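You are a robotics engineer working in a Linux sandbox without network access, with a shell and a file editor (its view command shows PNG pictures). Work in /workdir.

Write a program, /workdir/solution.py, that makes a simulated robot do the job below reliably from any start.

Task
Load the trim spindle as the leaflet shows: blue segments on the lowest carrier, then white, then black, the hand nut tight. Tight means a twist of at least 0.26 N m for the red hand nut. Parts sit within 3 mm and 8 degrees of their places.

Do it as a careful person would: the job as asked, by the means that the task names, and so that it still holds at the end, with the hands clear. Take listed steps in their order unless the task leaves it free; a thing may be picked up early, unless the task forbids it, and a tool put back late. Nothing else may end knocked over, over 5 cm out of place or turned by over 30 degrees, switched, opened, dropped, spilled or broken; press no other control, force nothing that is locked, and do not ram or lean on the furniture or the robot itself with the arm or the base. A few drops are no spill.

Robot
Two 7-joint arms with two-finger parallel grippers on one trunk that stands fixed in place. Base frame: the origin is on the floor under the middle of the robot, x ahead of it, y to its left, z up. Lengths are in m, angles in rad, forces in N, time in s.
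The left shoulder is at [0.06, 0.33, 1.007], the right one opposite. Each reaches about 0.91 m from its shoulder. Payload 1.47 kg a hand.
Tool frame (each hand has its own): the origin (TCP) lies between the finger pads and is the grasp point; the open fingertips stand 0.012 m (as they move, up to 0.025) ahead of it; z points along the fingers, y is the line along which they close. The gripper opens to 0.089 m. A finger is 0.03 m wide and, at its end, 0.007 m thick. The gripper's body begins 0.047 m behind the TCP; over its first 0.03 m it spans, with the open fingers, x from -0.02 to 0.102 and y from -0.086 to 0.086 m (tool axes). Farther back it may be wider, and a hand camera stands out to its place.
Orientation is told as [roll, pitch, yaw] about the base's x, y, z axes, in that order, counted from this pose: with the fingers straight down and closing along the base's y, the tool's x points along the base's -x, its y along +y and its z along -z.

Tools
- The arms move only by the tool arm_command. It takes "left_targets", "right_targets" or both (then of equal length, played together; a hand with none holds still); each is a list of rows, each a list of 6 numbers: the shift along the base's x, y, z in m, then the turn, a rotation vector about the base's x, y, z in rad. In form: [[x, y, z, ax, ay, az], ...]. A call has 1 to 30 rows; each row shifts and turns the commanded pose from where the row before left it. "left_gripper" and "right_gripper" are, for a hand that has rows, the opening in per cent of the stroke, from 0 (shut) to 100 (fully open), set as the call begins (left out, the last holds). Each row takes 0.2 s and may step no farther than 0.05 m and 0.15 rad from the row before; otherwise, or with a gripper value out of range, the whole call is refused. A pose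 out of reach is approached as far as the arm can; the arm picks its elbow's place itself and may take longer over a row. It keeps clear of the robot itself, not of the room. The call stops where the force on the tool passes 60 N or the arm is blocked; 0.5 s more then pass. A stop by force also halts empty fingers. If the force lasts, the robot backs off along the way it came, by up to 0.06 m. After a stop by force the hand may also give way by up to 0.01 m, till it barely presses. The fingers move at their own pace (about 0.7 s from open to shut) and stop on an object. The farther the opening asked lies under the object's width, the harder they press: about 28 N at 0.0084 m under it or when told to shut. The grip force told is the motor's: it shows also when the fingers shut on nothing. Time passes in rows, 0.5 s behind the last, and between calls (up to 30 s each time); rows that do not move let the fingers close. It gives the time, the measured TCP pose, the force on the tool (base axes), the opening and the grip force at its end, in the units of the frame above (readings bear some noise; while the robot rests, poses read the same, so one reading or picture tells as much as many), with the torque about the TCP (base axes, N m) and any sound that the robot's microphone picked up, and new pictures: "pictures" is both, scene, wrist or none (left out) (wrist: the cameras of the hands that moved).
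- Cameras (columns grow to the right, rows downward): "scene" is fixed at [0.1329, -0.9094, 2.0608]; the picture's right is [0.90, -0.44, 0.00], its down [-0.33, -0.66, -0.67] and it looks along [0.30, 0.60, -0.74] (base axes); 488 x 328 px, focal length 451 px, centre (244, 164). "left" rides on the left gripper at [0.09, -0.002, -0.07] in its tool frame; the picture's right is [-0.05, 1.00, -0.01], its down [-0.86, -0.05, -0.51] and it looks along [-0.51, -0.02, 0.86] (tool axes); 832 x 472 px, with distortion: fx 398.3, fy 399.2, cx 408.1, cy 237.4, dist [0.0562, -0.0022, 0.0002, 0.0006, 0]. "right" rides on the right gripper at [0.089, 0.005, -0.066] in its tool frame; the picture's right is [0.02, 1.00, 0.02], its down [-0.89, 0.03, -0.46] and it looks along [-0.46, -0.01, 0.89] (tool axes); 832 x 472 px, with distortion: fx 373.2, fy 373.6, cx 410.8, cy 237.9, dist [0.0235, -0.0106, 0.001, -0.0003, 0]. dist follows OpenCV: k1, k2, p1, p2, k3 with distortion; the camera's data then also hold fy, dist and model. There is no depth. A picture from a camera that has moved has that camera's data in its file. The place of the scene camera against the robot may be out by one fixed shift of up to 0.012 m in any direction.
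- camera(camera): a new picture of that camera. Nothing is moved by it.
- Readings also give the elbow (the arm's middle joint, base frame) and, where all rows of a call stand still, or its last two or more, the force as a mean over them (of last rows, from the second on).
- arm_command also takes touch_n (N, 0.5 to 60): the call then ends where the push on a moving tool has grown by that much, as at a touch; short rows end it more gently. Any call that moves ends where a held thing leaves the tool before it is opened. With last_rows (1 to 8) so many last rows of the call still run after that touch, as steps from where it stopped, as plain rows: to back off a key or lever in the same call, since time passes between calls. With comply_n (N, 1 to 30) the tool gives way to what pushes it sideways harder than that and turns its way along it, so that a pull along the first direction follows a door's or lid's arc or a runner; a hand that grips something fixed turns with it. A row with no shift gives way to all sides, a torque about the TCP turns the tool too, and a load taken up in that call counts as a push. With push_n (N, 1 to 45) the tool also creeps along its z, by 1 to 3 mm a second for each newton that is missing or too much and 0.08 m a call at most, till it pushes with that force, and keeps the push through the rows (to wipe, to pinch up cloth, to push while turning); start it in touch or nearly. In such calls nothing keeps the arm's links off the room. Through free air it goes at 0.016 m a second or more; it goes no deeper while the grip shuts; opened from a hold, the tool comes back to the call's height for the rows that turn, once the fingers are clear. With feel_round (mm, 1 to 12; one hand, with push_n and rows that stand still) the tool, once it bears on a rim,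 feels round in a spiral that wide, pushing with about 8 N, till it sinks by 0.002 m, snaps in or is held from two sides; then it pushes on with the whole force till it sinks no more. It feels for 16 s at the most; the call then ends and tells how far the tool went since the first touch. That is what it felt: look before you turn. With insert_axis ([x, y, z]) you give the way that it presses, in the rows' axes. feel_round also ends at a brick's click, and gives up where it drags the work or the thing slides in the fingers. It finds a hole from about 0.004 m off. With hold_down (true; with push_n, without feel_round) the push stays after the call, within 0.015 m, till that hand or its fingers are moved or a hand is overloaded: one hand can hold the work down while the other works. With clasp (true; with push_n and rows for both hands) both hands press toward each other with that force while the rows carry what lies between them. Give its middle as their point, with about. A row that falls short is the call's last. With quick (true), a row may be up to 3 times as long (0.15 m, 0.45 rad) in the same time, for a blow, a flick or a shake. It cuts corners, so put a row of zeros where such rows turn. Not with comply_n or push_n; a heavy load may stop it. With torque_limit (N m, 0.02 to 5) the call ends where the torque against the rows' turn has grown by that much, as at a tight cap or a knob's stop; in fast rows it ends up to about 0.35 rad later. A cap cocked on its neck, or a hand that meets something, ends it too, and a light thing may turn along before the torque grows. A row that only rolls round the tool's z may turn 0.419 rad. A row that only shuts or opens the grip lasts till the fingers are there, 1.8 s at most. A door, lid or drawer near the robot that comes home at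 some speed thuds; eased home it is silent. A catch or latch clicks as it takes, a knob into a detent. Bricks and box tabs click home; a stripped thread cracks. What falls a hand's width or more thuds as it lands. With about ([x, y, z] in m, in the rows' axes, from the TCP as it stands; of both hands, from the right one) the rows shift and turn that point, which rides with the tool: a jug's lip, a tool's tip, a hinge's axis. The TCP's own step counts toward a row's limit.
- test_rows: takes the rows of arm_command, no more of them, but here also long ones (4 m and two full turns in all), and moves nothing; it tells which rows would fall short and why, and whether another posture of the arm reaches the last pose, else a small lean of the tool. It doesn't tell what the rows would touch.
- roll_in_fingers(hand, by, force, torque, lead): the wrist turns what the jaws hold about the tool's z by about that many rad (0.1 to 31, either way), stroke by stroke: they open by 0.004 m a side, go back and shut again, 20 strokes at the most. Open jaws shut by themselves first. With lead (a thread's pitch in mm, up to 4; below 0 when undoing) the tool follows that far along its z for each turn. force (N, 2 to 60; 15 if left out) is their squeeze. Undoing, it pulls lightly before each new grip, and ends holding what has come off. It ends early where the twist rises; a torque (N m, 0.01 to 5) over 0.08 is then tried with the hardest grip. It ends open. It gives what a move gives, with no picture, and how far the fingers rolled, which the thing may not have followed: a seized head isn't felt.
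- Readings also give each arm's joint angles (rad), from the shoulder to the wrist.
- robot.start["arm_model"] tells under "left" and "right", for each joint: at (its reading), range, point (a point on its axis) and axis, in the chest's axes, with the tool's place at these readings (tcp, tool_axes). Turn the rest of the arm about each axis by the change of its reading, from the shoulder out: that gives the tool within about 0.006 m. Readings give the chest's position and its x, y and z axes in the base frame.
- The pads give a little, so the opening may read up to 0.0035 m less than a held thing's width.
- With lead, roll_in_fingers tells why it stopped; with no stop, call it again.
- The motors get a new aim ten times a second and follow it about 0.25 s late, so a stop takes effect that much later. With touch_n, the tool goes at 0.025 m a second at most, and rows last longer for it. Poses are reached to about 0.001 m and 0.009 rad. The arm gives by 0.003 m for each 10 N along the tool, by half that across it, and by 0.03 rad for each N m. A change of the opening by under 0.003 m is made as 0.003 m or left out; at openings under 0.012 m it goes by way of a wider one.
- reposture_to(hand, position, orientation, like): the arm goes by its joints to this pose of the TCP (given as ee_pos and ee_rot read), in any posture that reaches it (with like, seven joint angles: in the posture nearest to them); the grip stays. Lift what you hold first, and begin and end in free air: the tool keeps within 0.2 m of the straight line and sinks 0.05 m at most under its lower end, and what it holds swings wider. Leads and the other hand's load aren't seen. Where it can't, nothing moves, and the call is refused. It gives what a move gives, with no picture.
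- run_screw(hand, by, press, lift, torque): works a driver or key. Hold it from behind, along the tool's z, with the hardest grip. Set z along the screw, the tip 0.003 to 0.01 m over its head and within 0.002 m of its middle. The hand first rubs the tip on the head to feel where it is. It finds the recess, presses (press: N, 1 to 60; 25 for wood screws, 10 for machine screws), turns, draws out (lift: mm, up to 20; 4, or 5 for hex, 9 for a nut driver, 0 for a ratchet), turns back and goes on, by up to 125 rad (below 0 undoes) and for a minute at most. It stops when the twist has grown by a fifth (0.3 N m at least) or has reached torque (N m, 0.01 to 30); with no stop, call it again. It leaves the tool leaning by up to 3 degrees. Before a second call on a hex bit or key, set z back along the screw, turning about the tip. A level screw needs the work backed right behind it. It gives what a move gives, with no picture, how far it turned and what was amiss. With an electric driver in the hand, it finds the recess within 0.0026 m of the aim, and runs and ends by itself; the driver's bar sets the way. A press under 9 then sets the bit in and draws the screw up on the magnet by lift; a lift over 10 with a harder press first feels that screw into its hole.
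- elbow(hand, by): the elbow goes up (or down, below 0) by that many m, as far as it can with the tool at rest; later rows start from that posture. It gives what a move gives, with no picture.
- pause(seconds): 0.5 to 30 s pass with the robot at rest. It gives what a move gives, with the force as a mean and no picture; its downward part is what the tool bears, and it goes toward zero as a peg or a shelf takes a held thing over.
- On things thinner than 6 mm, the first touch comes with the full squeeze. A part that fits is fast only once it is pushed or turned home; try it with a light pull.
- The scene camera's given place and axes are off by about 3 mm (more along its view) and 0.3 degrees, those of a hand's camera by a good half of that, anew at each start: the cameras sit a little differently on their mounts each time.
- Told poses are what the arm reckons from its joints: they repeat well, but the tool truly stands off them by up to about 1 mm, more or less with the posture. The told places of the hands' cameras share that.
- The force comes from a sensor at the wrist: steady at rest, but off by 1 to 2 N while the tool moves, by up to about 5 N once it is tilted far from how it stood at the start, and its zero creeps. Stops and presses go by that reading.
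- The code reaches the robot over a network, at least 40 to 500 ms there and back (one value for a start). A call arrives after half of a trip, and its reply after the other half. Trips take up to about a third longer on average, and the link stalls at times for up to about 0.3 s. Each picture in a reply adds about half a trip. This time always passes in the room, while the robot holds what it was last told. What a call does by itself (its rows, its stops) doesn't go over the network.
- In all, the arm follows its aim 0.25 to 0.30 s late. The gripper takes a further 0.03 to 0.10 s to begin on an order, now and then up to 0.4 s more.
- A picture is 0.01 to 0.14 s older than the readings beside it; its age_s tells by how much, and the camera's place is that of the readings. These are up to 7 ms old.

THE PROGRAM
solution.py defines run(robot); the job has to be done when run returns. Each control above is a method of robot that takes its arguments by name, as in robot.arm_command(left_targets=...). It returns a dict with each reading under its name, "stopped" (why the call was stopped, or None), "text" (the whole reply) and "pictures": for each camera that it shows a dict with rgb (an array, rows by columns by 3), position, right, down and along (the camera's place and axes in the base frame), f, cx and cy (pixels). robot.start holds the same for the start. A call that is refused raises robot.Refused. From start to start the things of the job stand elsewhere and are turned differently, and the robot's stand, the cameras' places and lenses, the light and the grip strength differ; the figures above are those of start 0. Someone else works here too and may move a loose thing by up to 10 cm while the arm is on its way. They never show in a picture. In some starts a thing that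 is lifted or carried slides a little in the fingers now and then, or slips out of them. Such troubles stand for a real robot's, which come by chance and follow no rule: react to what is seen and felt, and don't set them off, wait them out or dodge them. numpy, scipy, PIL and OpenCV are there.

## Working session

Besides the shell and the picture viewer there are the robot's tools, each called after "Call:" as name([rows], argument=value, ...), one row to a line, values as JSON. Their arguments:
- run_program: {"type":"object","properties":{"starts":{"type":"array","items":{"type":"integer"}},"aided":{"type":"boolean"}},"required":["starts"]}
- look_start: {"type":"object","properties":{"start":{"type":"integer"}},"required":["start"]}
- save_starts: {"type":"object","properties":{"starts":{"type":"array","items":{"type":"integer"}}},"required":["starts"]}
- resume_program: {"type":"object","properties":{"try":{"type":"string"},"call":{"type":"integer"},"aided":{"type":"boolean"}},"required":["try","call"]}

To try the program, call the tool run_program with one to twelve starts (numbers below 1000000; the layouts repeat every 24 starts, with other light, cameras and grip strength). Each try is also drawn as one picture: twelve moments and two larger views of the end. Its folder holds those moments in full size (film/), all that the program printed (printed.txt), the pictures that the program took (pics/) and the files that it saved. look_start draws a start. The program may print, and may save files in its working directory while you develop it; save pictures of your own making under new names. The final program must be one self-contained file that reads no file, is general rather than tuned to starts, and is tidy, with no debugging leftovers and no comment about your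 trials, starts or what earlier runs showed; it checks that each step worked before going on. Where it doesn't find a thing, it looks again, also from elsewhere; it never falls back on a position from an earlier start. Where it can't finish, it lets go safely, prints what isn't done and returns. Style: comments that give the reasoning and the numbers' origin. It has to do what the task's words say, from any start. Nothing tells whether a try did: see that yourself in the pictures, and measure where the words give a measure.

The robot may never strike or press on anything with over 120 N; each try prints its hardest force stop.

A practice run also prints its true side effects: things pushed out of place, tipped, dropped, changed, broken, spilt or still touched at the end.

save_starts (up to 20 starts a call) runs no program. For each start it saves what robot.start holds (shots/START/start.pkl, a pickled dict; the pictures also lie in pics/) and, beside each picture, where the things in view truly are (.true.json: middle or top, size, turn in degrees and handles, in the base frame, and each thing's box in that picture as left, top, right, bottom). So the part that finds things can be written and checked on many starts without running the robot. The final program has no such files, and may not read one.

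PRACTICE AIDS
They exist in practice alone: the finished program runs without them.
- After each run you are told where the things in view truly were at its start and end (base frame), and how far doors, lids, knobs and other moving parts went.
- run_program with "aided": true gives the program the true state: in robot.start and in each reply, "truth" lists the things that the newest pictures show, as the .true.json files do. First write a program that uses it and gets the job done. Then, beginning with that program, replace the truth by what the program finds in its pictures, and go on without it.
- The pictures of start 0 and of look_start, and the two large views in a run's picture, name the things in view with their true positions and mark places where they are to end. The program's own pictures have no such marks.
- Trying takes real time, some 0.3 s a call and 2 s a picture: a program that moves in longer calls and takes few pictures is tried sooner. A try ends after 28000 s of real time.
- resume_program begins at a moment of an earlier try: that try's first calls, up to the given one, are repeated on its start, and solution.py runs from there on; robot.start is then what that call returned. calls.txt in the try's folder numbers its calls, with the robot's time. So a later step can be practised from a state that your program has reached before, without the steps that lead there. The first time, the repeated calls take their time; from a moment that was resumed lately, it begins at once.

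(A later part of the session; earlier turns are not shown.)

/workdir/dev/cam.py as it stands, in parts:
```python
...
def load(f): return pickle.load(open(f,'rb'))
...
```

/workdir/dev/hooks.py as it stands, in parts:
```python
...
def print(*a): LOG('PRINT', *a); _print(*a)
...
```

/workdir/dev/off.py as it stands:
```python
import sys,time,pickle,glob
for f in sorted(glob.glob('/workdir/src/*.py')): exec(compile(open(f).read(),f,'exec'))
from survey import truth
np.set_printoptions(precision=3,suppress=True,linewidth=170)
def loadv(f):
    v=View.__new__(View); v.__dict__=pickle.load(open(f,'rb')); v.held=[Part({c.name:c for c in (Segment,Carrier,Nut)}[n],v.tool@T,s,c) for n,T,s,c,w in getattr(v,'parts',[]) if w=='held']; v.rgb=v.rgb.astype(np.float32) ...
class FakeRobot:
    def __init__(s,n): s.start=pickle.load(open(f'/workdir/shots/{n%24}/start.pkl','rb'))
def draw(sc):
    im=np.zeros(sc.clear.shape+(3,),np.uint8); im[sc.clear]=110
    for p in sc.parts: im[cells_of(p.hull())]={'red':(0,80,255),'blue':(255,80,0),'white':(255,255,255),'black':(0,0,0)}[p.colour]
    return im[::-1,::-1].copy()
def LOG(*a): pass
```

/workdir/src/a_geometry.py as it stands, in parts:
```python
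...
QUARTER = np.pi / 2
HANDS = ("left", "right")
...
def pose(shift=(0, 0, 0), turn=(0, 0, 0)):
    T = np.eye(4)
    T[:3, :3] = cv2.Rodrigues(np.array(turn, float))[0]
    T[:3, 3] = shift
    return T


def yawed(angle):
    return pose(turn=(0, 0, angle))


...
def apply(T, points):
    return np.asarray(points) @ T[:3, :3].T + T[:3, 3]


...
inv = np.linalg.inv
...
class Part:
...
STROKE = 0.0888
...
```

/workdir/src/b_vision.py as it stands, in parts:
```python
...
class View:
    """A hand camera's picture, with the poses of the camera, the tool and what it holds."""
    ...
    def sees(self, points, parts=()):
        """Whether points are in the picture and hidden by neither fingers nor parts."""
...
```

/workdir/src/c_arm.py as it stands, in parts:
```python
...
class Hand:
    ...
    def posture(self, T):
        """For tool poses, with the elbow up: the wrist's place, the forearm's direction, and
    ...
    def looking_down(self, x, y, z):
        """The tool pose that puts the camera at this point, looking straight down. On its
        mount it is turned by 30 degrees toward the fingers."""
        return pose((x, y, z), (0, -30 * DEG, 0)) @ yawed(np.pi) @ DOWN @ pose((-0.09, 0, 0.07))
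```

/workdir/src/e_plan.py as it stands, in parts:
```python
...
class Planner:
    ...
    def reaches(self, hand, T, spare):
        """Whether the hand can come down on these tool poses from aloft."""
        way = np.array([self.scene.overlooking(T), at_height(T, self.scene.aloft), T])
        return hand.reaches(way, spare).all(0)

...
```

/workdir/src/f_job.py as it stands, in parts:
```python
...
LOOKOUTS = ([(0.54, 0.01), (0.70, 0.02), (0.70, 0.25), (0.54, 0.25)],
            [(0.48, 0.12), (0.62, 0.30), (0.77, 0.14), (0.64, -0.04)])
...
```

```bash
cd /workdir/dev && cat show.py base.py hooks.py | head -150; ls ../shots/0 ../shots/0/pics; cat ../shots/17/pics/*scene.true.json | head -50
```

```text
from off import *
SH={c.name:c for c in (Segment,Carrier,Stand,Nut)}
def parts_of(v,*which):
    return [Part(SH[n],(v.tool@T if w=='held' else T),s,c) for n,T,s,c,w in getattr(v,'parts',[]) if not which or w in which]
def overlay(v,parts=None,gain=1.0):
    im=np.ascontiguousarray((v.rgb*gain).clip(0,255).astype(np.uint8)[:,:,::-1]); P=parts_of(v) if parts is None else parts
    for p in P:
        for x,y in visible_edges(p,v,[q for q in P if q is not p])[0]: im[int(round(y)),int(round(x))]=(0,255,0)
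    return np.ascontiguousarray(im[::-1,::-1])
if __name__=='__main__':
    d=glob.glob(f'/workdir/runs/{sys.argv[1]}')[0]; ims=[]
    for n in sys.argv[2:]:
        im=overlay(loadv(f'{d}/v{n.rstrip("r")}.pkl'),[] if n.endswith('r') else None,1.2); cv2.putText(im,n,(5,15),0,0.5,(0,255,255)); ims.append(im)
    if len(ims)>1 and len(ims)%2: ims.append(ims[0]*0)
    cv2.imwrite('/workdir/dev/m1.png',np.vstack([np.hstack(ims[i:i+2]) for i in range(0,len(ims),2)]))
import numpy as np, cv2, pickle
from scipy.spatial.transform import Rotation as Rot
R0=np.diag([-1.,1.,-1.])
SH={'left':np.array([0.06,0.33]),'right':np.array([0.06,-0.33])}
def wrap(a): return (a+np.pi)%(2*np.pi)-np.pi
def rv(v): return Rot.from_rotvec(v).as_matrix()
def R_of(rpy): return Rot.from_euler('xyz',rpy).as_matrix()@R0
def tool(yaw,pitch=0,roll=0): return R_of([roll,pitch,yaw])
def split(R):
    z=R[:,2]; ax=np.cross([0,0,-1],z); s=np.linalg.norm(ax)
    lean=ax/s*np.arctan2(s,-z[2]) if s>1e-9 else np.zeros(3)
    M=rv(-lean)@R@R0
    return np.arctan2(M[1,0],M[0,0]),lean
class Bot:
    def __init__(s,robot):
        s.r=robot; s.last=robot.start; s.truth=robot.start.get('truth')
    def p(s,h): return np.array(s.last[h+'_ee_pos'],float)
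    def R(s,h): return R_of(s.last[h+'_ee_rot'])
    def rows(s,h,rows,grip=None,tag='',**kw):
        a={h+'_targets':[[float(x) for x in r] for r in rows]}
        if grip is not None: a[h+'_gripper']=float(grip)
        return s.got(h,s.r.arm_command(**a,**kw),tag)
    def got(s,h,L,tag=''):
        s.last=L; s.truth=L.get('truth')
        ex={k:v for k,v in L.items() if k not in s.r.start and 'allow' not in k}
        print(tag,h[0],L[h+'_ee_pos'],L[h+'_ee_rot'],'F',L[h+'_force'],'T',L[h+'_wrist_torque'],'w',L[h+'_width'],L[h+'_gripper_force'],'q',np.round(L[h+'_joint angles'],2).tolist(),L['stopped'] or '',ex or '')
        return L
    def move(s,h,p=None,R=None,grip=None,step=0.04,n=None,**kw):
        p0,Ra=s.p(h),s.R(h)
        p=p0 if p is None else np.array(p,float)
        if R is None: R=Ra
        y0,l0=split(Ra); y1,l1=split(R)
        az=lambda q: np.arctan2(*(q[:2]-SH[h])[::-1])
        sg=1 if h=='left' else -1
        q=sg*s.last[h+'_joint angles'][6]-(az(p)-az(p0))
        dy=wrap(q+y1-y0)-q
        n=n or int(max(1,np.ceil(np.linalg.norm(p-p0)/step),np.ceil((abs(dy)+np.linalg.norm(l1-l0))/0.14)))
        rows=[];Rp=Ra
        for i in range(1,n+1):
            t=i/n; Rn=rv(l0+(l1-l0)*t)@tool(y0+dy*t)
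            rows.append([*((p-p0)/n),*Rot.from_matrix(Rn@Rp.T).as_rotvec()]); Rp=Rn
        for i in range(0,n,30): L=s.rows(h,rows[i:i+30],grip,**kw)
        print('      err mm',np.round((s.p(h)-p)*1e3,1),'mrad',np.round(Rot.from_matrix(s.R(h)@R.T).as_rotvec()*1e3))
        return L
    def grip(s,h,g): return s.rows(h,[[0]*6],g,tag='grip')
    def pic(s,h,name):
        L=s.r.camera(camera=h)
        P=dict(L['pictures'][h]); P['state']={k:v for k,v in s.last.items() if k!='pictures'}; P['truth']=L.get('truth'); P['hand']=h
        pickle.dump(P,open(f'{name}.pkl','wb'))
        return L
    def look(s,h,at,yaw,pitch,dist,name):
        R=tool(yaw,pitch); c=np.array([0.09,0,-0.07]); d=np.array([-0.38,0,0.92])
        s.move(h,np.array(at)-R@(c+d*dist),R); s.pic(h,name)
    def thing(s,name): return [t for t in s.truth if name in t['name']]
import pickle, time, traceback
np.set_printoptions(precision=2, suppress=True, linewidth=200)
_S = dict(n=0, job=None)
_log = open('log.txt', 'w')
def _fmt(a):
    if isinstance(a, np.ndarray) and a.shape == (4, 4):
        return f'{np.round(a[:3,3]*1e3,1)}mm {np.round(turn_of(a)/DEG,1)}deg'
    if isinstance(a, Move):
        g = a.grip
        return (f'{a.part} at {np.round(a.part.T[:2,3],3).tolist()} {yaw_of(a.part.T)/DEG:.0f} {a.hand.name} lean {g.lean/DEG:.0f} w {g.width*1e3:.0f} tw {g.twist/DEG:.0f} '
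                + ('SEAT' if a.seat is not None else f'-> {np.round(a.place[:2,3],3).tolist()} {yaw_of(a.place)/DEG:.0f}'))
    if isinstance(a, (float, np.floating)): return f'{a:.4g}'
    return str(a)[:150]
def LOG(*a):
    job = _S['job']; t = max(h.reading.get('clock', 0) for h in job.hands) if job else 0
    _log.write(f'{t:6.1f} v{_S["n"]-1} ' + ' '.join(map(_fmt, a)) + '\n'); _log.flush()
_look = Hand.look
def _look2(self):
    v = _look(self); d = dict(v.__dict__); d['rgb'] = d['rgb'].astype(np.float16); d['held'] = []
    sc = _S['job'].scene
    if sc: d['parts'] = [(p.shape.name, p.T, p.scale, p.colour, w) for w, ps in (('loose', sc.loose), ('stack', sc.stack), ('stand', [sc.stand]), ('held', [self.held])) for p in ps if p]
    d['truth'] = _S.get('truth')
    pickle.dump(d, open(f'v{_S["n"]}.pkl', 'wb')); _S['n'] += 1
    return v
Hand.look = _look2
_init = Job.__init__
def _init2(self, robot): _init(self, robot); _S['job'] = self
Job.__init__ = _init2
_print = print
def print(*a): LOG('PRINT', *a); _print(*a)
_calls = open('calls_log.txt', 'w')
class _Proxy:
    def __init__(s, r): s._r = r; s._n = 0
    def __getattr__(s, k):
        f = getattr(s._r, k)
        if k in ('start', 'Refused'): return f
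        def g(**kw):
            s._n += 1
            h = kw.get('hand') or kw.get('camera') or ('left' if 'left_targets' in kw else 'right')
            d = {a: (f'{len(b)}x{np.round(np.sum(b,0)*[1e3,1e3,1e3,57.3,57.3,57.3],1).tolist()}' if a.endswith('targets') else b) for a, b in kw.items() if a not in ('like','hand','position','orientation')}
            try: r = f(**kw)
            except Exception as e:
                _calls.write(f'{s._n} {k} {d} REFUSED {e}\n'); raise
            if k == 'camera': _S['truth'] = r.get('truth')
            else:
                _calls.write(f'{s._n} {r.get("clock")} {k[:3]} {d} -> {np.round(np.array(r[h+"_ee_pos"])*1e3,1)} {np.round(np.array(r[h+"_ee_rot"])*57.3,1)} F{r[h+"_force"]} T{r[h+"_wrist_torque"]} E{np.round(r[h+"_elbow"],2).tolist()} Q{np.round(r[h+"_joint angles"],2).tolist()} w{r[h+"_width"]} g{r[h+"_gripper_force"]} {r["stopped"] or ""}'
                             + (' TEXT ' + r['text'].replace('\n', ' | ') if 'push_n' in kw or k.startswith('roll') or 'thud' in r['text'] else '') + '\n'); _calls.flush()
            return r
        return g
_run = run
def run(robot): _run(_Proxy(robot))
../shots/0:
pics
start.pkl

../shots/0/pics:
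000_left.json
000_left.png
000_left.true.json
000_right.json
000_right.png
000_right.true.json
000_scene.json
000_scene.png
000_scene.true.json
{"time_s": 0.0, "things": [{"name": "spindle stand", "centre": [0.668, 0.249, 0.811], "size": [0.122, 0.122, 0.128], "yaw": -79.0, "tilt": 0, "foot_top_z": [0.747, 0.875], "box": [262, 147, 270, 168]}, {"name": "trim carrier", "centre": [0.509, 0.341, 0.763], "size": [0.126, 0.126, 0.032], "yaw": -88.0, "tilt": 0, "foot_top_z": [0.747, 0.779], "box": [193, 143, 219, 167]}, {"name": "blue trim segment", "centre": [0.698, -0.138, 0.753], "size": [0.064, 0.02, 0.013], "yaw": -81.0, "tilt": 0, "foot_top_z": [0.747, 0.76], "box": [306, 221, 319, 235]}, {"name": "blue trim segment", "centre": [0.616, 0.082, 0.753], "size": [0.064, 0.02, 0.013], "yaw": -80.0, "tilt": 0, "foot_top_z": [0.747, 0.76], "box": [262, 187, 268, 198]}, {"name": "blue trim segment", "centre": [0.649, -0.027, 0.753], "size": [0.064, 0.02, 0.013], "yaw": -64.0, "tilt": 0, "foot_top_z": [0.747, 0.76], "box": [277, 204, 292, 216]}, {"name": "blue trim segment", "centre": [0.543, -0.012, 0.753], "size": [0.064, 0.02, 0.013], "yaw": 120.0, "tilt": 0, "foot_top_z": [0.747, 0.76]}, {"name": "trim carrier", "centre": [0.656, 0.409, 0.763], "size": [0.126, 0.126, 0.032], "yaw": -57.0, "tilt": 0, "foot_top_z": [0.747, 0.779], "box": [220, 121, 249, 141]}, {"name": "white trim segment", "centre": [0.577, 0.019, 0.753], "size": [0.064, 0.02, 0.013], "yaw": -82.0, "tilt": 0, "foot_top_z": [0.747, 0.76], "box": [260, 203, 267, 214]}, {"name": "white trim segment", "centre": [0.636, -0.111, 0.753], "size": [0.064, 0.02, 0.013], "yaw": 86.0, "tilt": 0, "foot_top_z": [0.747, 0.76], "box": [289, 220, 299, 236]}, {"name": "white trim segment", "centre": [0.701, 0.11, 0.753], "size":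 [0.064, 0.02, 0.013], "yaw": -47.0, "tilt": 0, "foot_top_z": [0.747, 0.76], "box": [271, 175, 287, 183]}, {"name": "white trim segment", "centre": [0.553, -0.104, 0.753], "size": [0.064, 0.02, 0.013], "yaw": 100.0, "tilt": 0, "foot_top_z": [0.747, 0.76], "box": [266, 228, 279, 243]}, {"name": "trim carrier", "centre": [0.492, 0.544, 0.763], "size": [0.126, 0.126, 0.032], "yaw": -75.0, "tilt": 0, "foot_top_z": [0.747, 0.779], "box": [172, 114, 201, 135]}, {"name": "black trim segment", "centre": [0.711, 0.023, 0.753], "size": [0.064, 0.02, 0.013], "yaw": 66.0, "tilt": 0, "foot_top_z": [0.747, 0.76], "box": [290, 186, 296, 201]}, {"name": "black trim segment", "centre": [0.778, 0.126, 0.753], "size": [0.064, 0.02, 0.013], "yaw": -71.0, "tilt": 0, "foot_top_z": [0.747, 0.76], "box": [287, 163, 301, 174]}, {"name": "black trim segment", "centre": [0.564, 0.111, 0.753], "size": [0.064, 0.02, 0.013], "yaw": -109.0, "tilt": 0, "foot_top_z": [0.747, 0.76]}, {"name": "black trim segment", "centre": [0.757, -0.061, 0.753], "size": [0.064, 0.02, 0.013], "yaw": -45.0, "tilt": 0, "foot_top_z": [0.747, 0.76], "box": [306, 202, 324, 210]}]}
```

```bash
cd /workdir/dev && cat off.py && cat > t15.py <<'EOF'
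from show import *
import json,pickle,sys
st=pickle.load(open('/workdir/shots/17/start.pkl','rb'))
class R: start=st
hands=[Hand(R,n) for n in HANDS]
def synth(hand,T):
    P=st['pictures'][hand.name]; cam=pose(P['position']); cam[:3,:3]=np.transpose([P[a] for a in('right','down','along')])
    return View(P,T@inv(hand.T)@cam,T,STROKE,None)
def views(spots):
    out=[]
    for h in hands:
        x,y,_=h.shoulder
        for a,i in spots:
            T=h.looking_down(x+a,y-np.sign(y)*i,0.75+0.39); out.append(synth(h,T))
            if h is hands[0]:
                w,f,r=h.posture(T); print((a,i),'reach',h.reaches(T,0),h.reaches(T,20),'bend',round(np.degrees(np.arccos(f@T[:3,2]))),'span',round(np.linalg.norm(w-h.shoulder),3),'tcp',np.round(T[:3,3],2),'wrist',np.round(w,2))
    return out
things={}
for s in range(24):
    for f in glob.glob(f'/workdir/shots/{s}/pics/*.true.json'):
        for t in json.load(open(f))['things']: things[(s,t['name'],tuple(t['centre']))]=t
names=sorted({k[1] for k in things})
for n in names:
    c=np.array([k[2] for k in things if k[1]==n]); print(n,len(c),c.min(0),c.max(0))
L=eval(sys.argv[1]) if len(sys.argv)>1 else LOOKOUTS
V=[views(s) for s in L]
xs=np.arange(0.3,1.05,0.01); ys=np.arange(-0.7,0.8,0.01); ims=[]
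for shape,key,thr in((Carrier,('carrier','stand'),0.7),(Segment,('segment','nut'),0.95)):
    im=np.zeros((len(xs),len(ys),3),np.uint8)
    hull=Part(shape,np.eye(4),1).hull(); hull=hull[::len(hull)//60]
    if shape is Segment: hull=np.vstack([hull,apply(yawed(QUARTER),hull)])[::2]
    G=np.stack(np.broadcast_arrays(xs[:,None],ys,0.75),-1)
    for r,vs in enumerate(V):
        n=sum((v.sees((G[:,:,None]+hull).reshape(-1,3)).reshape(len(xs),len(ys),-1).mean(-1)>thr) for v in vs)
        im[...,r]=np.minimum(n,3)*70
    im=cv2.resize(im,None,fx=6,fy=6,interpolation=cv2.INTER_NEAREST)
    for k in things:
        if any(w in k[1] for w in key): cv2.circle(im,(int((k[2][1]-ys[0])*600+3),int((k[2][0]-xs[0])*600+3)),2,(0,0,255),-1)
    ims.append(im[::-1,::-1])
cv2.imwrite('m1.png',np.vstack(ims))
EOF
OMP_NUM_THREADS=1 python t15.py
```

```text
import sys,time,pickle,glob
for f in sorted(glob.glob('/workdir/src/*.py')): exec(compile(open(f).read(),f,'exec'))
from survey import truth
np.set_printoptions(precision=3,suppress=True,linewidth=170)
def loadv(f):
    v=View.__new__(View); v.__dict__=pickle.load(open(f,'rb')); v.held=[Part({c.name:c for c in (Segment,Carrier,Nut)}[n],v.tool@T,s,c) for n,T,s,c,w in getattr(v,'parts',[]) if w=='held']; v.rgb=v.rgb.astype(np.float32); v.grain=np.median(np.linalg.norm(np.diff(v.rgb[::4],axis=1),axis=2)); return v
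class FakeRobot:
    def __init__(s,n): s.start=pickle.load(open(f'/workdir/shots/{n%24}/start.pkl','rb'))
def draw(sc):
    im=np.zeros(sc.clear.shape+(3,),np.uint8); im[sc.clear]=110
    for p in sc.parts: im[cells_of(p.hull())]={'red':(0,80,255),'blue':(255,80,0),'white':(255,255,255),'black':(0,0,0)}[p.colour]
    return im[::-1,::-1].copy()
def LOG(*a): pass
black trim segment 96 [ 0.488 -0.376  0.737] [0.836 0.184 0.756]
blue trim segment 96 [ 0.5   -0.388  0.737] [0.874 0.221 0.756]
spindle stand 24 [ 0.609 -0.061  0.789] [0.746 0.295 0.813]
trim carrier 72 [0.453 0.115 0.746] [0.868 0.611 0.766]
white trim segment 96 [ 0.515 -0.402  0.737] [0.841 0.265 0.756]
(0.54, 0.01) reach True True bend 32 span 0.369 tcp [0.56 0.32 1.03] wrist [0.37 0.32 1.21]
(0.7, 0.02) reach True True bend 36 span 0.51 tcp [0.72 0.31 1.03] wrist [0.53 0.31 1.21]
(0.7, 0.25) reach True True bend 45 span 0.562 tcp [0.72 0.08 1.03] wrist [0.54 0.12 1.22]
(0.54, 0.25) reach True True bend 40 span 0.438 tcp [0.56 0.08 1.03] wrist [0.39 0.13 1.22]
(0.48, 0.12) reach True True bend 36 span 0.34 tcp [0.5  0.21 1.03] wrist [0.32 0.25 1.21]
(0.62, 0.3) reach True True bend 44 span 0.521 tcp [0.64 0.03 1.03] wrist [0.47 0.08 1.22]
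(0.77, 0.14) reach True True bend 46 span 0.59 tcp [0.79 0.19 1.03] wrist [0.6  0.21 1.21]
(0.64, -0.04) reach True True bend 33 span 0.457 tcp [0.66 0.37 1.03] wrist [0.47 0.36 1.21]
```

View /workdir/dev/m1.png

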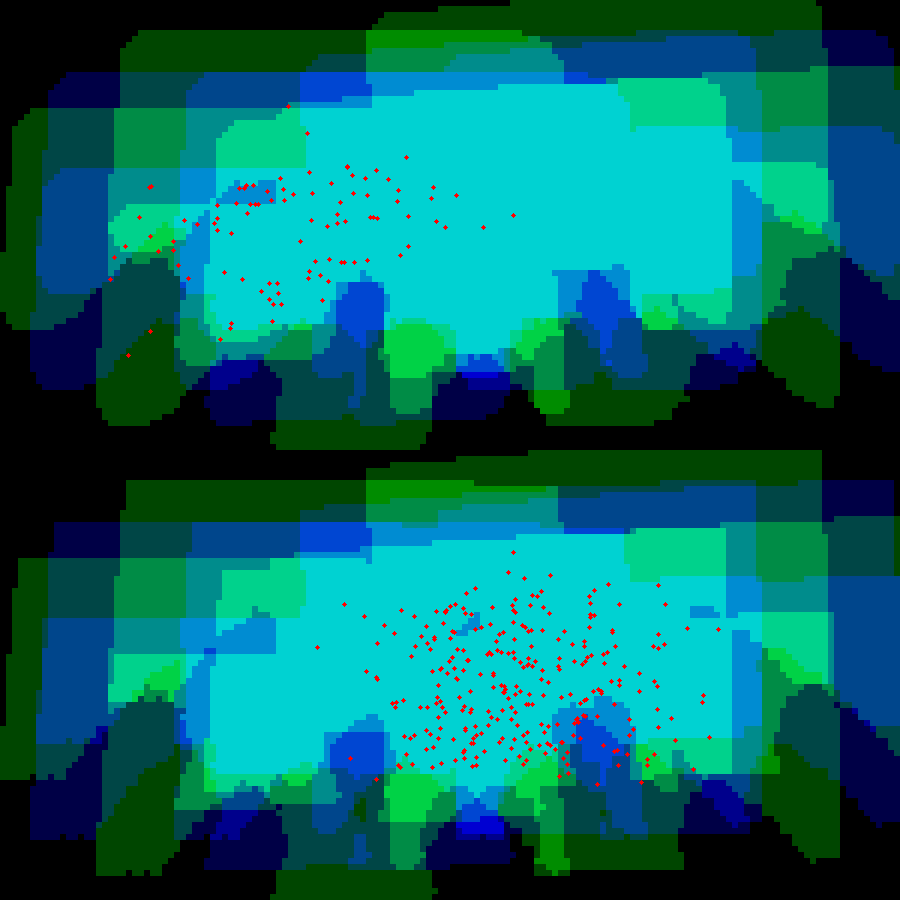

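```bash
cd /workdir/dev && OMP_NUM_THREADS=1 python t15.py "([(0.54, 0.01), (0.70, 0.02), (0.70, 0.25), (0.54, 0.25)],[(0.48, 0.12), (0.62, 0.30), (0.77, 0.14), (0.64, -0.04),(0.50,-0.19),(0.44,-0.06)])" | tail -6; grep -h " E" ../runs/031_start41/calls_log.txt | head -24 | cut -c1-260
```

```text
(0.48, 0.12) reach True True bend 36 span 0.34 tcp [0.5  0.21 1.03] wrist [0.32 0.25 1.21]
(0.62, 0.3) reach True True bend 44 span 0.521 tcp [0.64 0.03 1.03] wrist [0.47 0.08 1.22]
(0.77, 0.14) reach True True bend 46 span 0.59 tcp [0.79 0.19 1.03] wrist [0.6  0.21 1.21]
(0.64, -0.04) reach True True bend 33 span 0.457 tcp [0.66 0.37 1.03] wrist [0.47 0.36 1.21]
(0.5, -0.19) reach True True bend 38 span 0.381 tcp [0.52 0.52 1.03] wrist [0.34 0.47 1.22]
(0.44, -0.06) reach True True bend 38 span 0.296 tcp [0.46 0.39 1.03] wrist [0.27 0.37 1.21]
1 3.7 rep {} -> [ 339.8  329.7 1037.2] [   0.     0.  -179.8] F[0.0, -0.1, 0.0] T[0.01, 0.01, 0.0] E[-0.09, 0.34, 1.27] Q[0.04, -0.69, -0.02, 2.44, -0.02, 1.4, 0.02] w0.0887 g0.1 
2 7.6 rep {} -> [ 339.4 -330.5 1037.4] [  0.    0.  179.9] F[0.0, -0.2, 0.1] T[0.02, 0.02, 0.0] E[-0.09, -0.33, 1.27] Q[-0.0, -0.7, 0.0, 2.44, 0.0, 1.4, -0.0] w0.0887 g0.0 
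3 9.7 arm {'left_targets': '6x[217.3, -9.7, -2.8, 0.1, -30.0, -0.2]'} -> [ 557.7  320.5 1033.9] [ -0.1  29.9 179.8] F[0.2, 0.0, -0.4] T[0.03, -0.03, -0.02] E[0.03, 0.33, 1.3] Q[0.04, -0.28, -0.02, 2.34, -0.03, 0.56, 0.04] w0.0887 g0.1 
5 12.2 arm {'left_targets': '4x[159.4, -10.5, 0.5, -0.1, -0.1, 0.1]'} -> [ 716.2  310.4 1035.1] [ -0.1  30.  179.8] F[0.1, 0.3, -0.1] T[0.0, -0.01, -0.04] E[0.18, 0.33, 1.28] Q[0.04, 0.25, -0.01, 1.74, -0.02, 0.63, 0.04] w0.0887 g0.0 
7 20.3 arm {'left_targets': '6x[0.9, -230.4, -0.7, -0.1, -0.0, 0.1]'} -> [ 717.5   80.7 1033.3] [   0.   30. -180.] F[0.3, 0.0, -0.2] T[0.03, 0.0, -0.01] E[0.22, 0.26, 1.25] Q[0.4, 0.44, 0.01, 1.45, -0.3, 0.78, 0.57] w0.0887 g0.1 
9 23.6 arm {'left_targets': '5x[-160.4, -0.7, 1.1, -0.0, 0.0, -0.0]'} -> [ 555.7   80.9 1034.8] [  0.1  30.2 180. ] F[0.5, 0.1, -0.4] T[0.03, 0.02, -0.03] E[0.09, 0.31, 1.3] Q[0.49, -0.05, 0.04, 2.08, -0.41, 0.69, 0.8] w0.0887 g0.0 
11 28.0 rep {} -> [ 340.5  329.9 1037.1] [ -0.2   0.  179.9] F[0.0, 0.1, -0.3] T[-0.01, -0.01, 0.01] E[-0.09, 0.34, 1.27] Q[0.04, -0.69, -0.02, 2.43, -0.02, 1.4, 0.02] w0.0887 g0.0 
12 30.0 arm {'right_targets': '6x[217.7, 10.5, -3.0, -0.0, -30.0, 0.1]'} -> [ 558.1 -319.7 1033.6] [  0.   29.7 180. ] F[0.1, -0.1, 0.2] T[0.01, 0.03, 0.01] E[0.03, -0.33, 1.3] Q[-0.0, -0.27, 0.03, 2.34, -0.01, 0.56, 0.03] w0.0887 g0.1 
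14 32.7 arm {'right_targets': '4x[159.0, 9.7, 0.8, 0.0, -0.3, -0.0]'} -> [ 717.4 -309.7 1035. ] [   0.1   30.  -180. ] F[-0.3, 0.0, 0.6] T[0.0, -0.01, 0.01] E[0.18, -0.33, 1.28] Q[0.0, 0.25, 0.04, 1.73, -0.05, 0.63, 0.07] w0.0887 g0.0 
16 36.8 arm {'right_targets': '6x[-0.3, 229.7, -0.6, 0.1, 0.0, 0.1]'} -> [ 716.4  -81.4 1034.4] [   0.1   30.2 -180. ] F[0.0, 0.4, 0.3] T[-0.06, 0.02, -0.03] E[0.22, -0.27, 1.25] Q[0.37, 0.44, 0.06, 1.46, -0.32, 0.79, 0.59] w0.0887 g0.0 
18 40.5 arm {'right_targets': '4x[-159.3, 1.4, -0.0, 0.0, 0.2, -0.0]'} -> [ 557.3  -77.9 1033. ] [ -0.2  30.1 180. ] F[0.0, 0.3, 0.2] T[-0.04, 0.02, -0.03] E[0.09, -0.31, 1.3] Q[0.45, -0.04, 0.09, 2.07, -0.4, 0.69, 0.8] w0.0887 g0.1 
20 43.6 arm {'right_targets': '4x[-60.2, -132.1, 1.4, -0.2, 0.1, -0.1]'} -> [ 496.7 -210.9 1034.6] [ -0.3  30.1 179.9] F[0.0, 0.5, 0.0] T[-0.05, -0.01, -0.03] E[-0.01, -0.36, 1.3] Q[0.38, -0.43, -0.06, 2.45, -0.31, 0.63, 0.52] w0.0887 g0.0 
22 47.0 arm {'right_targets': '6x[140.4, 180.9, -0.2, -0.2, 0.1, -0.1]'} -> [ 637.7  -29.5 1034.3] [   0.3   29.9 -179.9] F[-0.4, 0.1, 0.1] T[-0.03, -0.04, -0.01] E[0.18, -0.27, 1.27] Q[0.46, 0.28, 0.1, 1.67, -0.42, 0.79, 0.79] w0.0887 g0.1 
24 51.1 arm {'right_targets': '6x[149.4, -160.5, 0.1, 0.2, -0.1, 0.1]'} -> [ 786.  -189.3 1036.5] [   0.3   29.9 -179.9] F[-0.1, 0.4, 0.0] T[-0.06, -0.01, -0.02] E[0.26, -0.29, 1.23] Q[0.16, 0.57, 0.08, 1.25, -0.22, 0.82, 0.33] w0.0887 g0.1 
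26 55.5 arm {'right_targets': '6x[-128.9, -180.7, -2.1, 0.2, -0.1, 0.1]'} -> [ 657.8 -370.4 1032.9] [ -0.2  30.1 179.9] F[-0.2, 0.3, 0.1] T[-0.05, -0.01, -0.02] E[0.13, -0.34, 1.3] Q[-0.14, 0.06, 0.07, 1.99, 0.07, 0.57, -0.12] w0.0887 g0.0 
28 59.5 rep {} -> [ 340.6 -330.2 1037. ] [  -0.1   -0.1 -179.9] F[-0.2, 0.0, 0.0] T[-0.01, -0.03, -0.01] E[-0.09, -0.33, 1.27] Q[-0.0, -0.69, 0.0, 2.43, 0.0, 1.4, -0.0] w0.0887 g0.0 
29 62.0 arm {'left_targets': '5x[156.6, -119.9, -2.7, -0.2, -30.0, 0.0]'} -> [ 496.5  210.5 1034.6] [   0.3   29.8 -179.8] F[0.3, -0.1, -0.3] T[0.05, 0.0, -0.01] E[-0.02, 0.32, 1.29] Q[0.04, -0.44, 0.26, 2.45, -0.06, 0.62, 0.35] w0.0887 g0.1 
31 65.5 arm {'left_targets': '6x[140.6, -180.5, -0.2, 0.2, -0.2, -0.1]'} -> [ 637.1   30.  1034.7] [  0.   30.1 179.8] F[0.3, 0.0, -0.3] T[0.02, -0.01, -0.03] E[0.19, 0.29, 1.27] Q[0.11, 0.3, 0.51, 1.67, -0.58, 0.83, 0.88] w0.0887 g0.1 
33 69.0 arm {'left_targets': '6x[150.0, 160.0, -0.3, 0.0, 0.1, 0.2]'} -> [ 787.   189.4 1034.3] [  0.   30.  179.8] F[0.7, -0.5, -0.2] T[0.06, 0.06, -0.01] E[0.27, 0.32, 1.22] Q[-0.08, 0.61, 0.43, 1.25, -0.48, 0.85, 0.45] w0.0887 g0.0 
35 72.5 arm {'left_targets': '6x[-129.9, 180.6, 0.1, 0.0, 0.0, 0.2]'} -> [ 656.5  371.7 1033.9] [  -0.1   30.3 -179.8] F[0.6, 0.5, 0.0] T[-0.02, 0.04, -0.03] E[0.13, 0.34, 1.3] Q[-0.56, 0.06, 0.49, 1.99, 0.01, 0.57, -0.08] w0.0887 g0.0 
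37 78.2 arm {'left_gripper': 100.0, 'left_targets': '13x[-40.5, -209.7, -121.7, -0.2, 30.3, -0.2]'} -> [615.9 159.8 912.4] [   0.1   -0.3 -179.9] F[0.1, 0.0, -0.1] T[0.0, 0.02, 0.01] E[0.24, 0.33, 1.25] Q[-0.19, 0.49, 0.6, 1.63, -0.3, 1.12, 0.49] w0.0887 g0.0 
38 79.9 arm {'left_gripper': 22.52252252252252, 'left_targets': '5x[0.1, 2.2, -102.3, 0.1, -0.3, -0.1]'} -> [616.6 161.6 810.3] [   0.3    0.1 -179.9] F[0.2, -0.4, 0.2] T[0.04, 0.04, 0.0] E[0.27, 0.34, 1.22] Q[-0.17, 0.63, 0.55, 1.74, -0.4, 0.88, 0.55] w0.02 g
39 82.5 arm {'touch_n': 3, 'left_targets': '11x[-0.6, 0.4, -52.2, 0.3, 0.1, -0.1]'} -> [615.  162.1 772.8] [  -0.2    0.2 -179.9] F[0.0, 0.4, 0.7] T[0.0, 0.03, 0.01] E[0.28, 0.34, 1.2] Q[-0.14, 0.69, 0.5, 1.75, -0.44, 0.81, 0.58] w0.0197 g0.1 stopped in row 10
40 83.9 arm {'left_targets': '4x[0.0, 0.0, 139.4, -0.0, 0.0, 0.0]'} -> [614.6 161.8 911.8] [  -0.4    0.  -180. ] F[0.2, 0.1, -0.6] T[-0.01, 0.04, 0.01] E[0.24, 0.33, 1.25] Q[-0.18, 0.48, 0.58, 1.65, -0.29, 1.11, 0.48] w0.02 g0.1 
```

View /workdir/dev/m1.png

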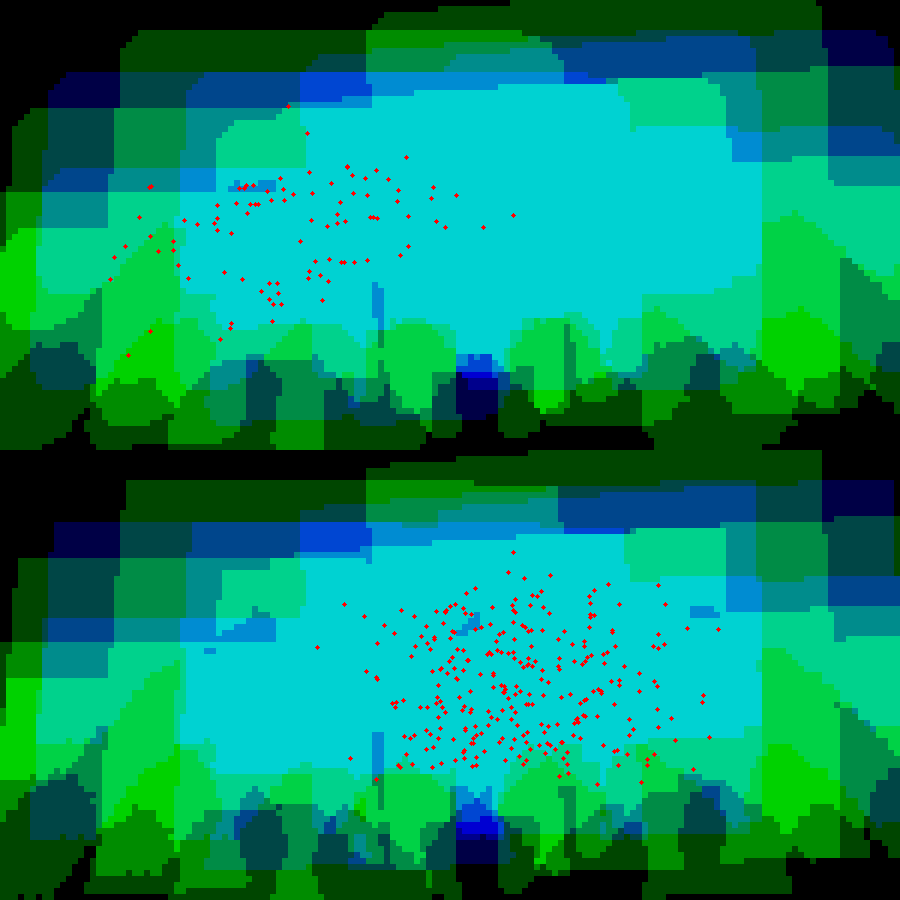

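```bash
cd /workdir/dev && python -c "
import pickle
st=pickle.load(open('/workdir/shots/17/start.pkl','rb')); print(st['arm_model']['left']['range'])"; grep -l "left the tool" ../runs/03[01]*/calls_log.txt | head -20; grep -h -B1 -A2 "left the tool" ../runs/03[01]*/calls_log.txt | sed -E 's/ F\[.*Q\[[^]]*\]//' | cut -c1-300 | head -70
```

```text
[[-3.05433, 3.05433], [-2.02458, 2.05949], [-3.05433, 3.05433], [-0.05236, 3.15905], [-3.05433, 3.05433], [-1.65806, 3.10669], [-3.05433, 3.05433]]
../runs/030_start25/calls_log.txt
../runs/030_start39/calls_log.txt
../runs/031_start40/calls_log.txt
../runs/031_start42/calls_log.txt
../runs/031_start47/calls_log.txt
308 746.7 arm {'left_gripper': 0.0, 'left_targets': '1x[0.0, 0.0, 0.0, 0.0, 0.0, 0.0]'} -> [558.1 -63.2 771.1] [0.1 0.  9.2] w0.0645 g28.0 
309 754.9 arm {'touch_n': 10, 'left_targets': '30x[82.6, 187.5, 96.8, -0.1, 0.0, 91.9]'} -> [621.   84.3 795.4] [ 0.   0.2 80.8] w0.0 g17.4 stopped in row 23 (left hand): the held thing left the tool; the commanded pose is now the measured one
310 756.1 arm {'left_targets': '3x[0.0, 0.0, 118.7, 0.0, -0.0, 0.0]'} -> [620.9  84.7 914.4] [-0.1  0.2 80.7] w0.0 g17.4 
311 760.1 arm {'left_targets': '17x[-63.8, 235.3, 115.6, -25.2, -29.7, 94.9]'} -> [ 556.4  318.9 1029.3] [   0.4   30.1 -179.7] w0.0 g17.0 
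--
292 754.6 arm {'left_gripper': 0.0, 'left_targets': '1x[0.0, 0.0, 0.0, 0.0, 0.0, 0.0]'} -> [ 525.2 -150.5  764.7] [  -0.1    0.1 -172.4] w0.064 g27.8 
293 760.1 arm {'touch_n': 10, 'left_targets': '30x[170.5, 329.8, 96.9, -0.0, 0.0, 8.5]'} -> [570.4 -75.9 788.7] [   0.     0.1 -170.5] w0.0528 g0.1 stopped in row 8 (left hand): the held thing left the tool; the commanded pose is now the measured one
294 761.5 arm {'left_targets': '3x[0.0, 0.0, 116.8, -0.0, 0.0, 0.0]'} -> [569.9 -75.9 904.8] [   0.     0.2 -170.4] w0.0 g20.0 
295 764.6 arm {'left_targets': '11x[-12.9, 395.8, 118.0, 2.4, -29.8, -9.2]'} -> [ 556.6  320.8 1023.5] [   0.    29.9 -179.9] w0.0 g20.7 
--
239 571.3 arm {'touch_n': 10, 'right_targets': '3x[-9.5, 4.1, 2.3, 2.3, -0.6, 7.5]'} -> [ 616.  -126.1  788.5] [  0.2  20.1 -67. ] w0.0615 g28.3 
241 573.2 arm {'touch_n': 4, 'right_targets': '7x[0.4, -0.8, -30.1, -2.8, -0.5, -0.0]'} -> [ 617.7 -126.9  775.5] [ -0.1  18.5 -67.2] w0.0 g21.7 stopped in row 6 (right hand): the held thing left the tool; the commanded pose is now the measured one
242 574.3 arm {'right_targets': '4x[0.0, 0.0, 122.8, -0.0, -0.0, -0.0]'} -> [ 616.3 -127.2  842.3] [ -0.3  18.3 -67. ] w0.0 g22.1 stopped in row 3 (right hand): the held thing left the tool; the commanded pose is now the measured one
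243 575.3 arm {'right_targets': '2x[0.0, 0.0, 56.0, -0.0, -0.0, 0.0]'} -> [ 616.2 -127.6  898. ] [ -0.3  18.3 -67. ] w0.0 g22.6 
244 577.9 rep {} -> [ 339.6 -329.9 1037. ] [   0.1    0.  -180. ] w0.0 g22.5 
--
121 299.0 arm {'touch_n': 10, 'left_targets': '24x[-43.9, 93.4, 25.0, 0.4, 0.1, 30.0]'} -> [725.5 111.7 796.9] [   0.    34.8 -152.4] w0.0633 g0.1 
123 300.0 arm {'touch_n': 4, 'left_targets': '6x[-6.9, -1.4, -24.7, 6.5, -3.0, 3.8]'} -> [725.3 111.  795.3] [  -0.4   35.2 -152.1] w0.0 g18.5 stopped in row 1 (left hand): the held thing left the tool; the commanded pose is now the measured one
124 302.1 arm {'left_targets': '3x[0.0, 0.0, 116.6, -0.0, 0.0, -0.0]'} -> [725.3 111.  911.4] [  -0.4   35.2 -152.1] w0.0 g18.3 
125 305.3 arm {'left_targets': '8x[-168.2, 209.0, 117.2, -1.9, 5.0, -28.1]'} -> [ 557.7  320.5 1028.9] [   0.1   29.9 -179.9] w0.0 g18.3 
--
355 864.5 arm {'left_gripper': 0.0, 'left_targets': '1x[0.0, 0.0, 0.0, 0.0, 0.0, 0.0]'} -> [ 591.5 -124.9  768.6] [-0.1 -8.9 -6.7] w0.0616 g27.9 
356 871.1 arm {'touch_n': 10, 'left_targets': '30x[-68.6, 207.7, 92.8, -30.4, 20.2, 220.8]'} -> [548.8 -22.4 798.6] [ -5.5   5.4 102.3] w0.004 g3.6 stopped in row 16 (left hand): the held thing left the tool; the commanded pose is now the measured one
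357 872.4 arm {'left_targets': '3x[0.0, 0.0, 106.0, 0.0, 0.0, 0.0]'} -> [548.3 -21.8 904.5] [ -5.4   5.3 102.2] w0.0 g22.7 
358 875.7 arm {'left_targets': '13x[8.8, 341.8, 122.2, -20.2, -20.9, 74.1]'} -> [ 558.1  319.4 1026.9] [   0.    30.2 -179.9] w0.0 g23.6 
```

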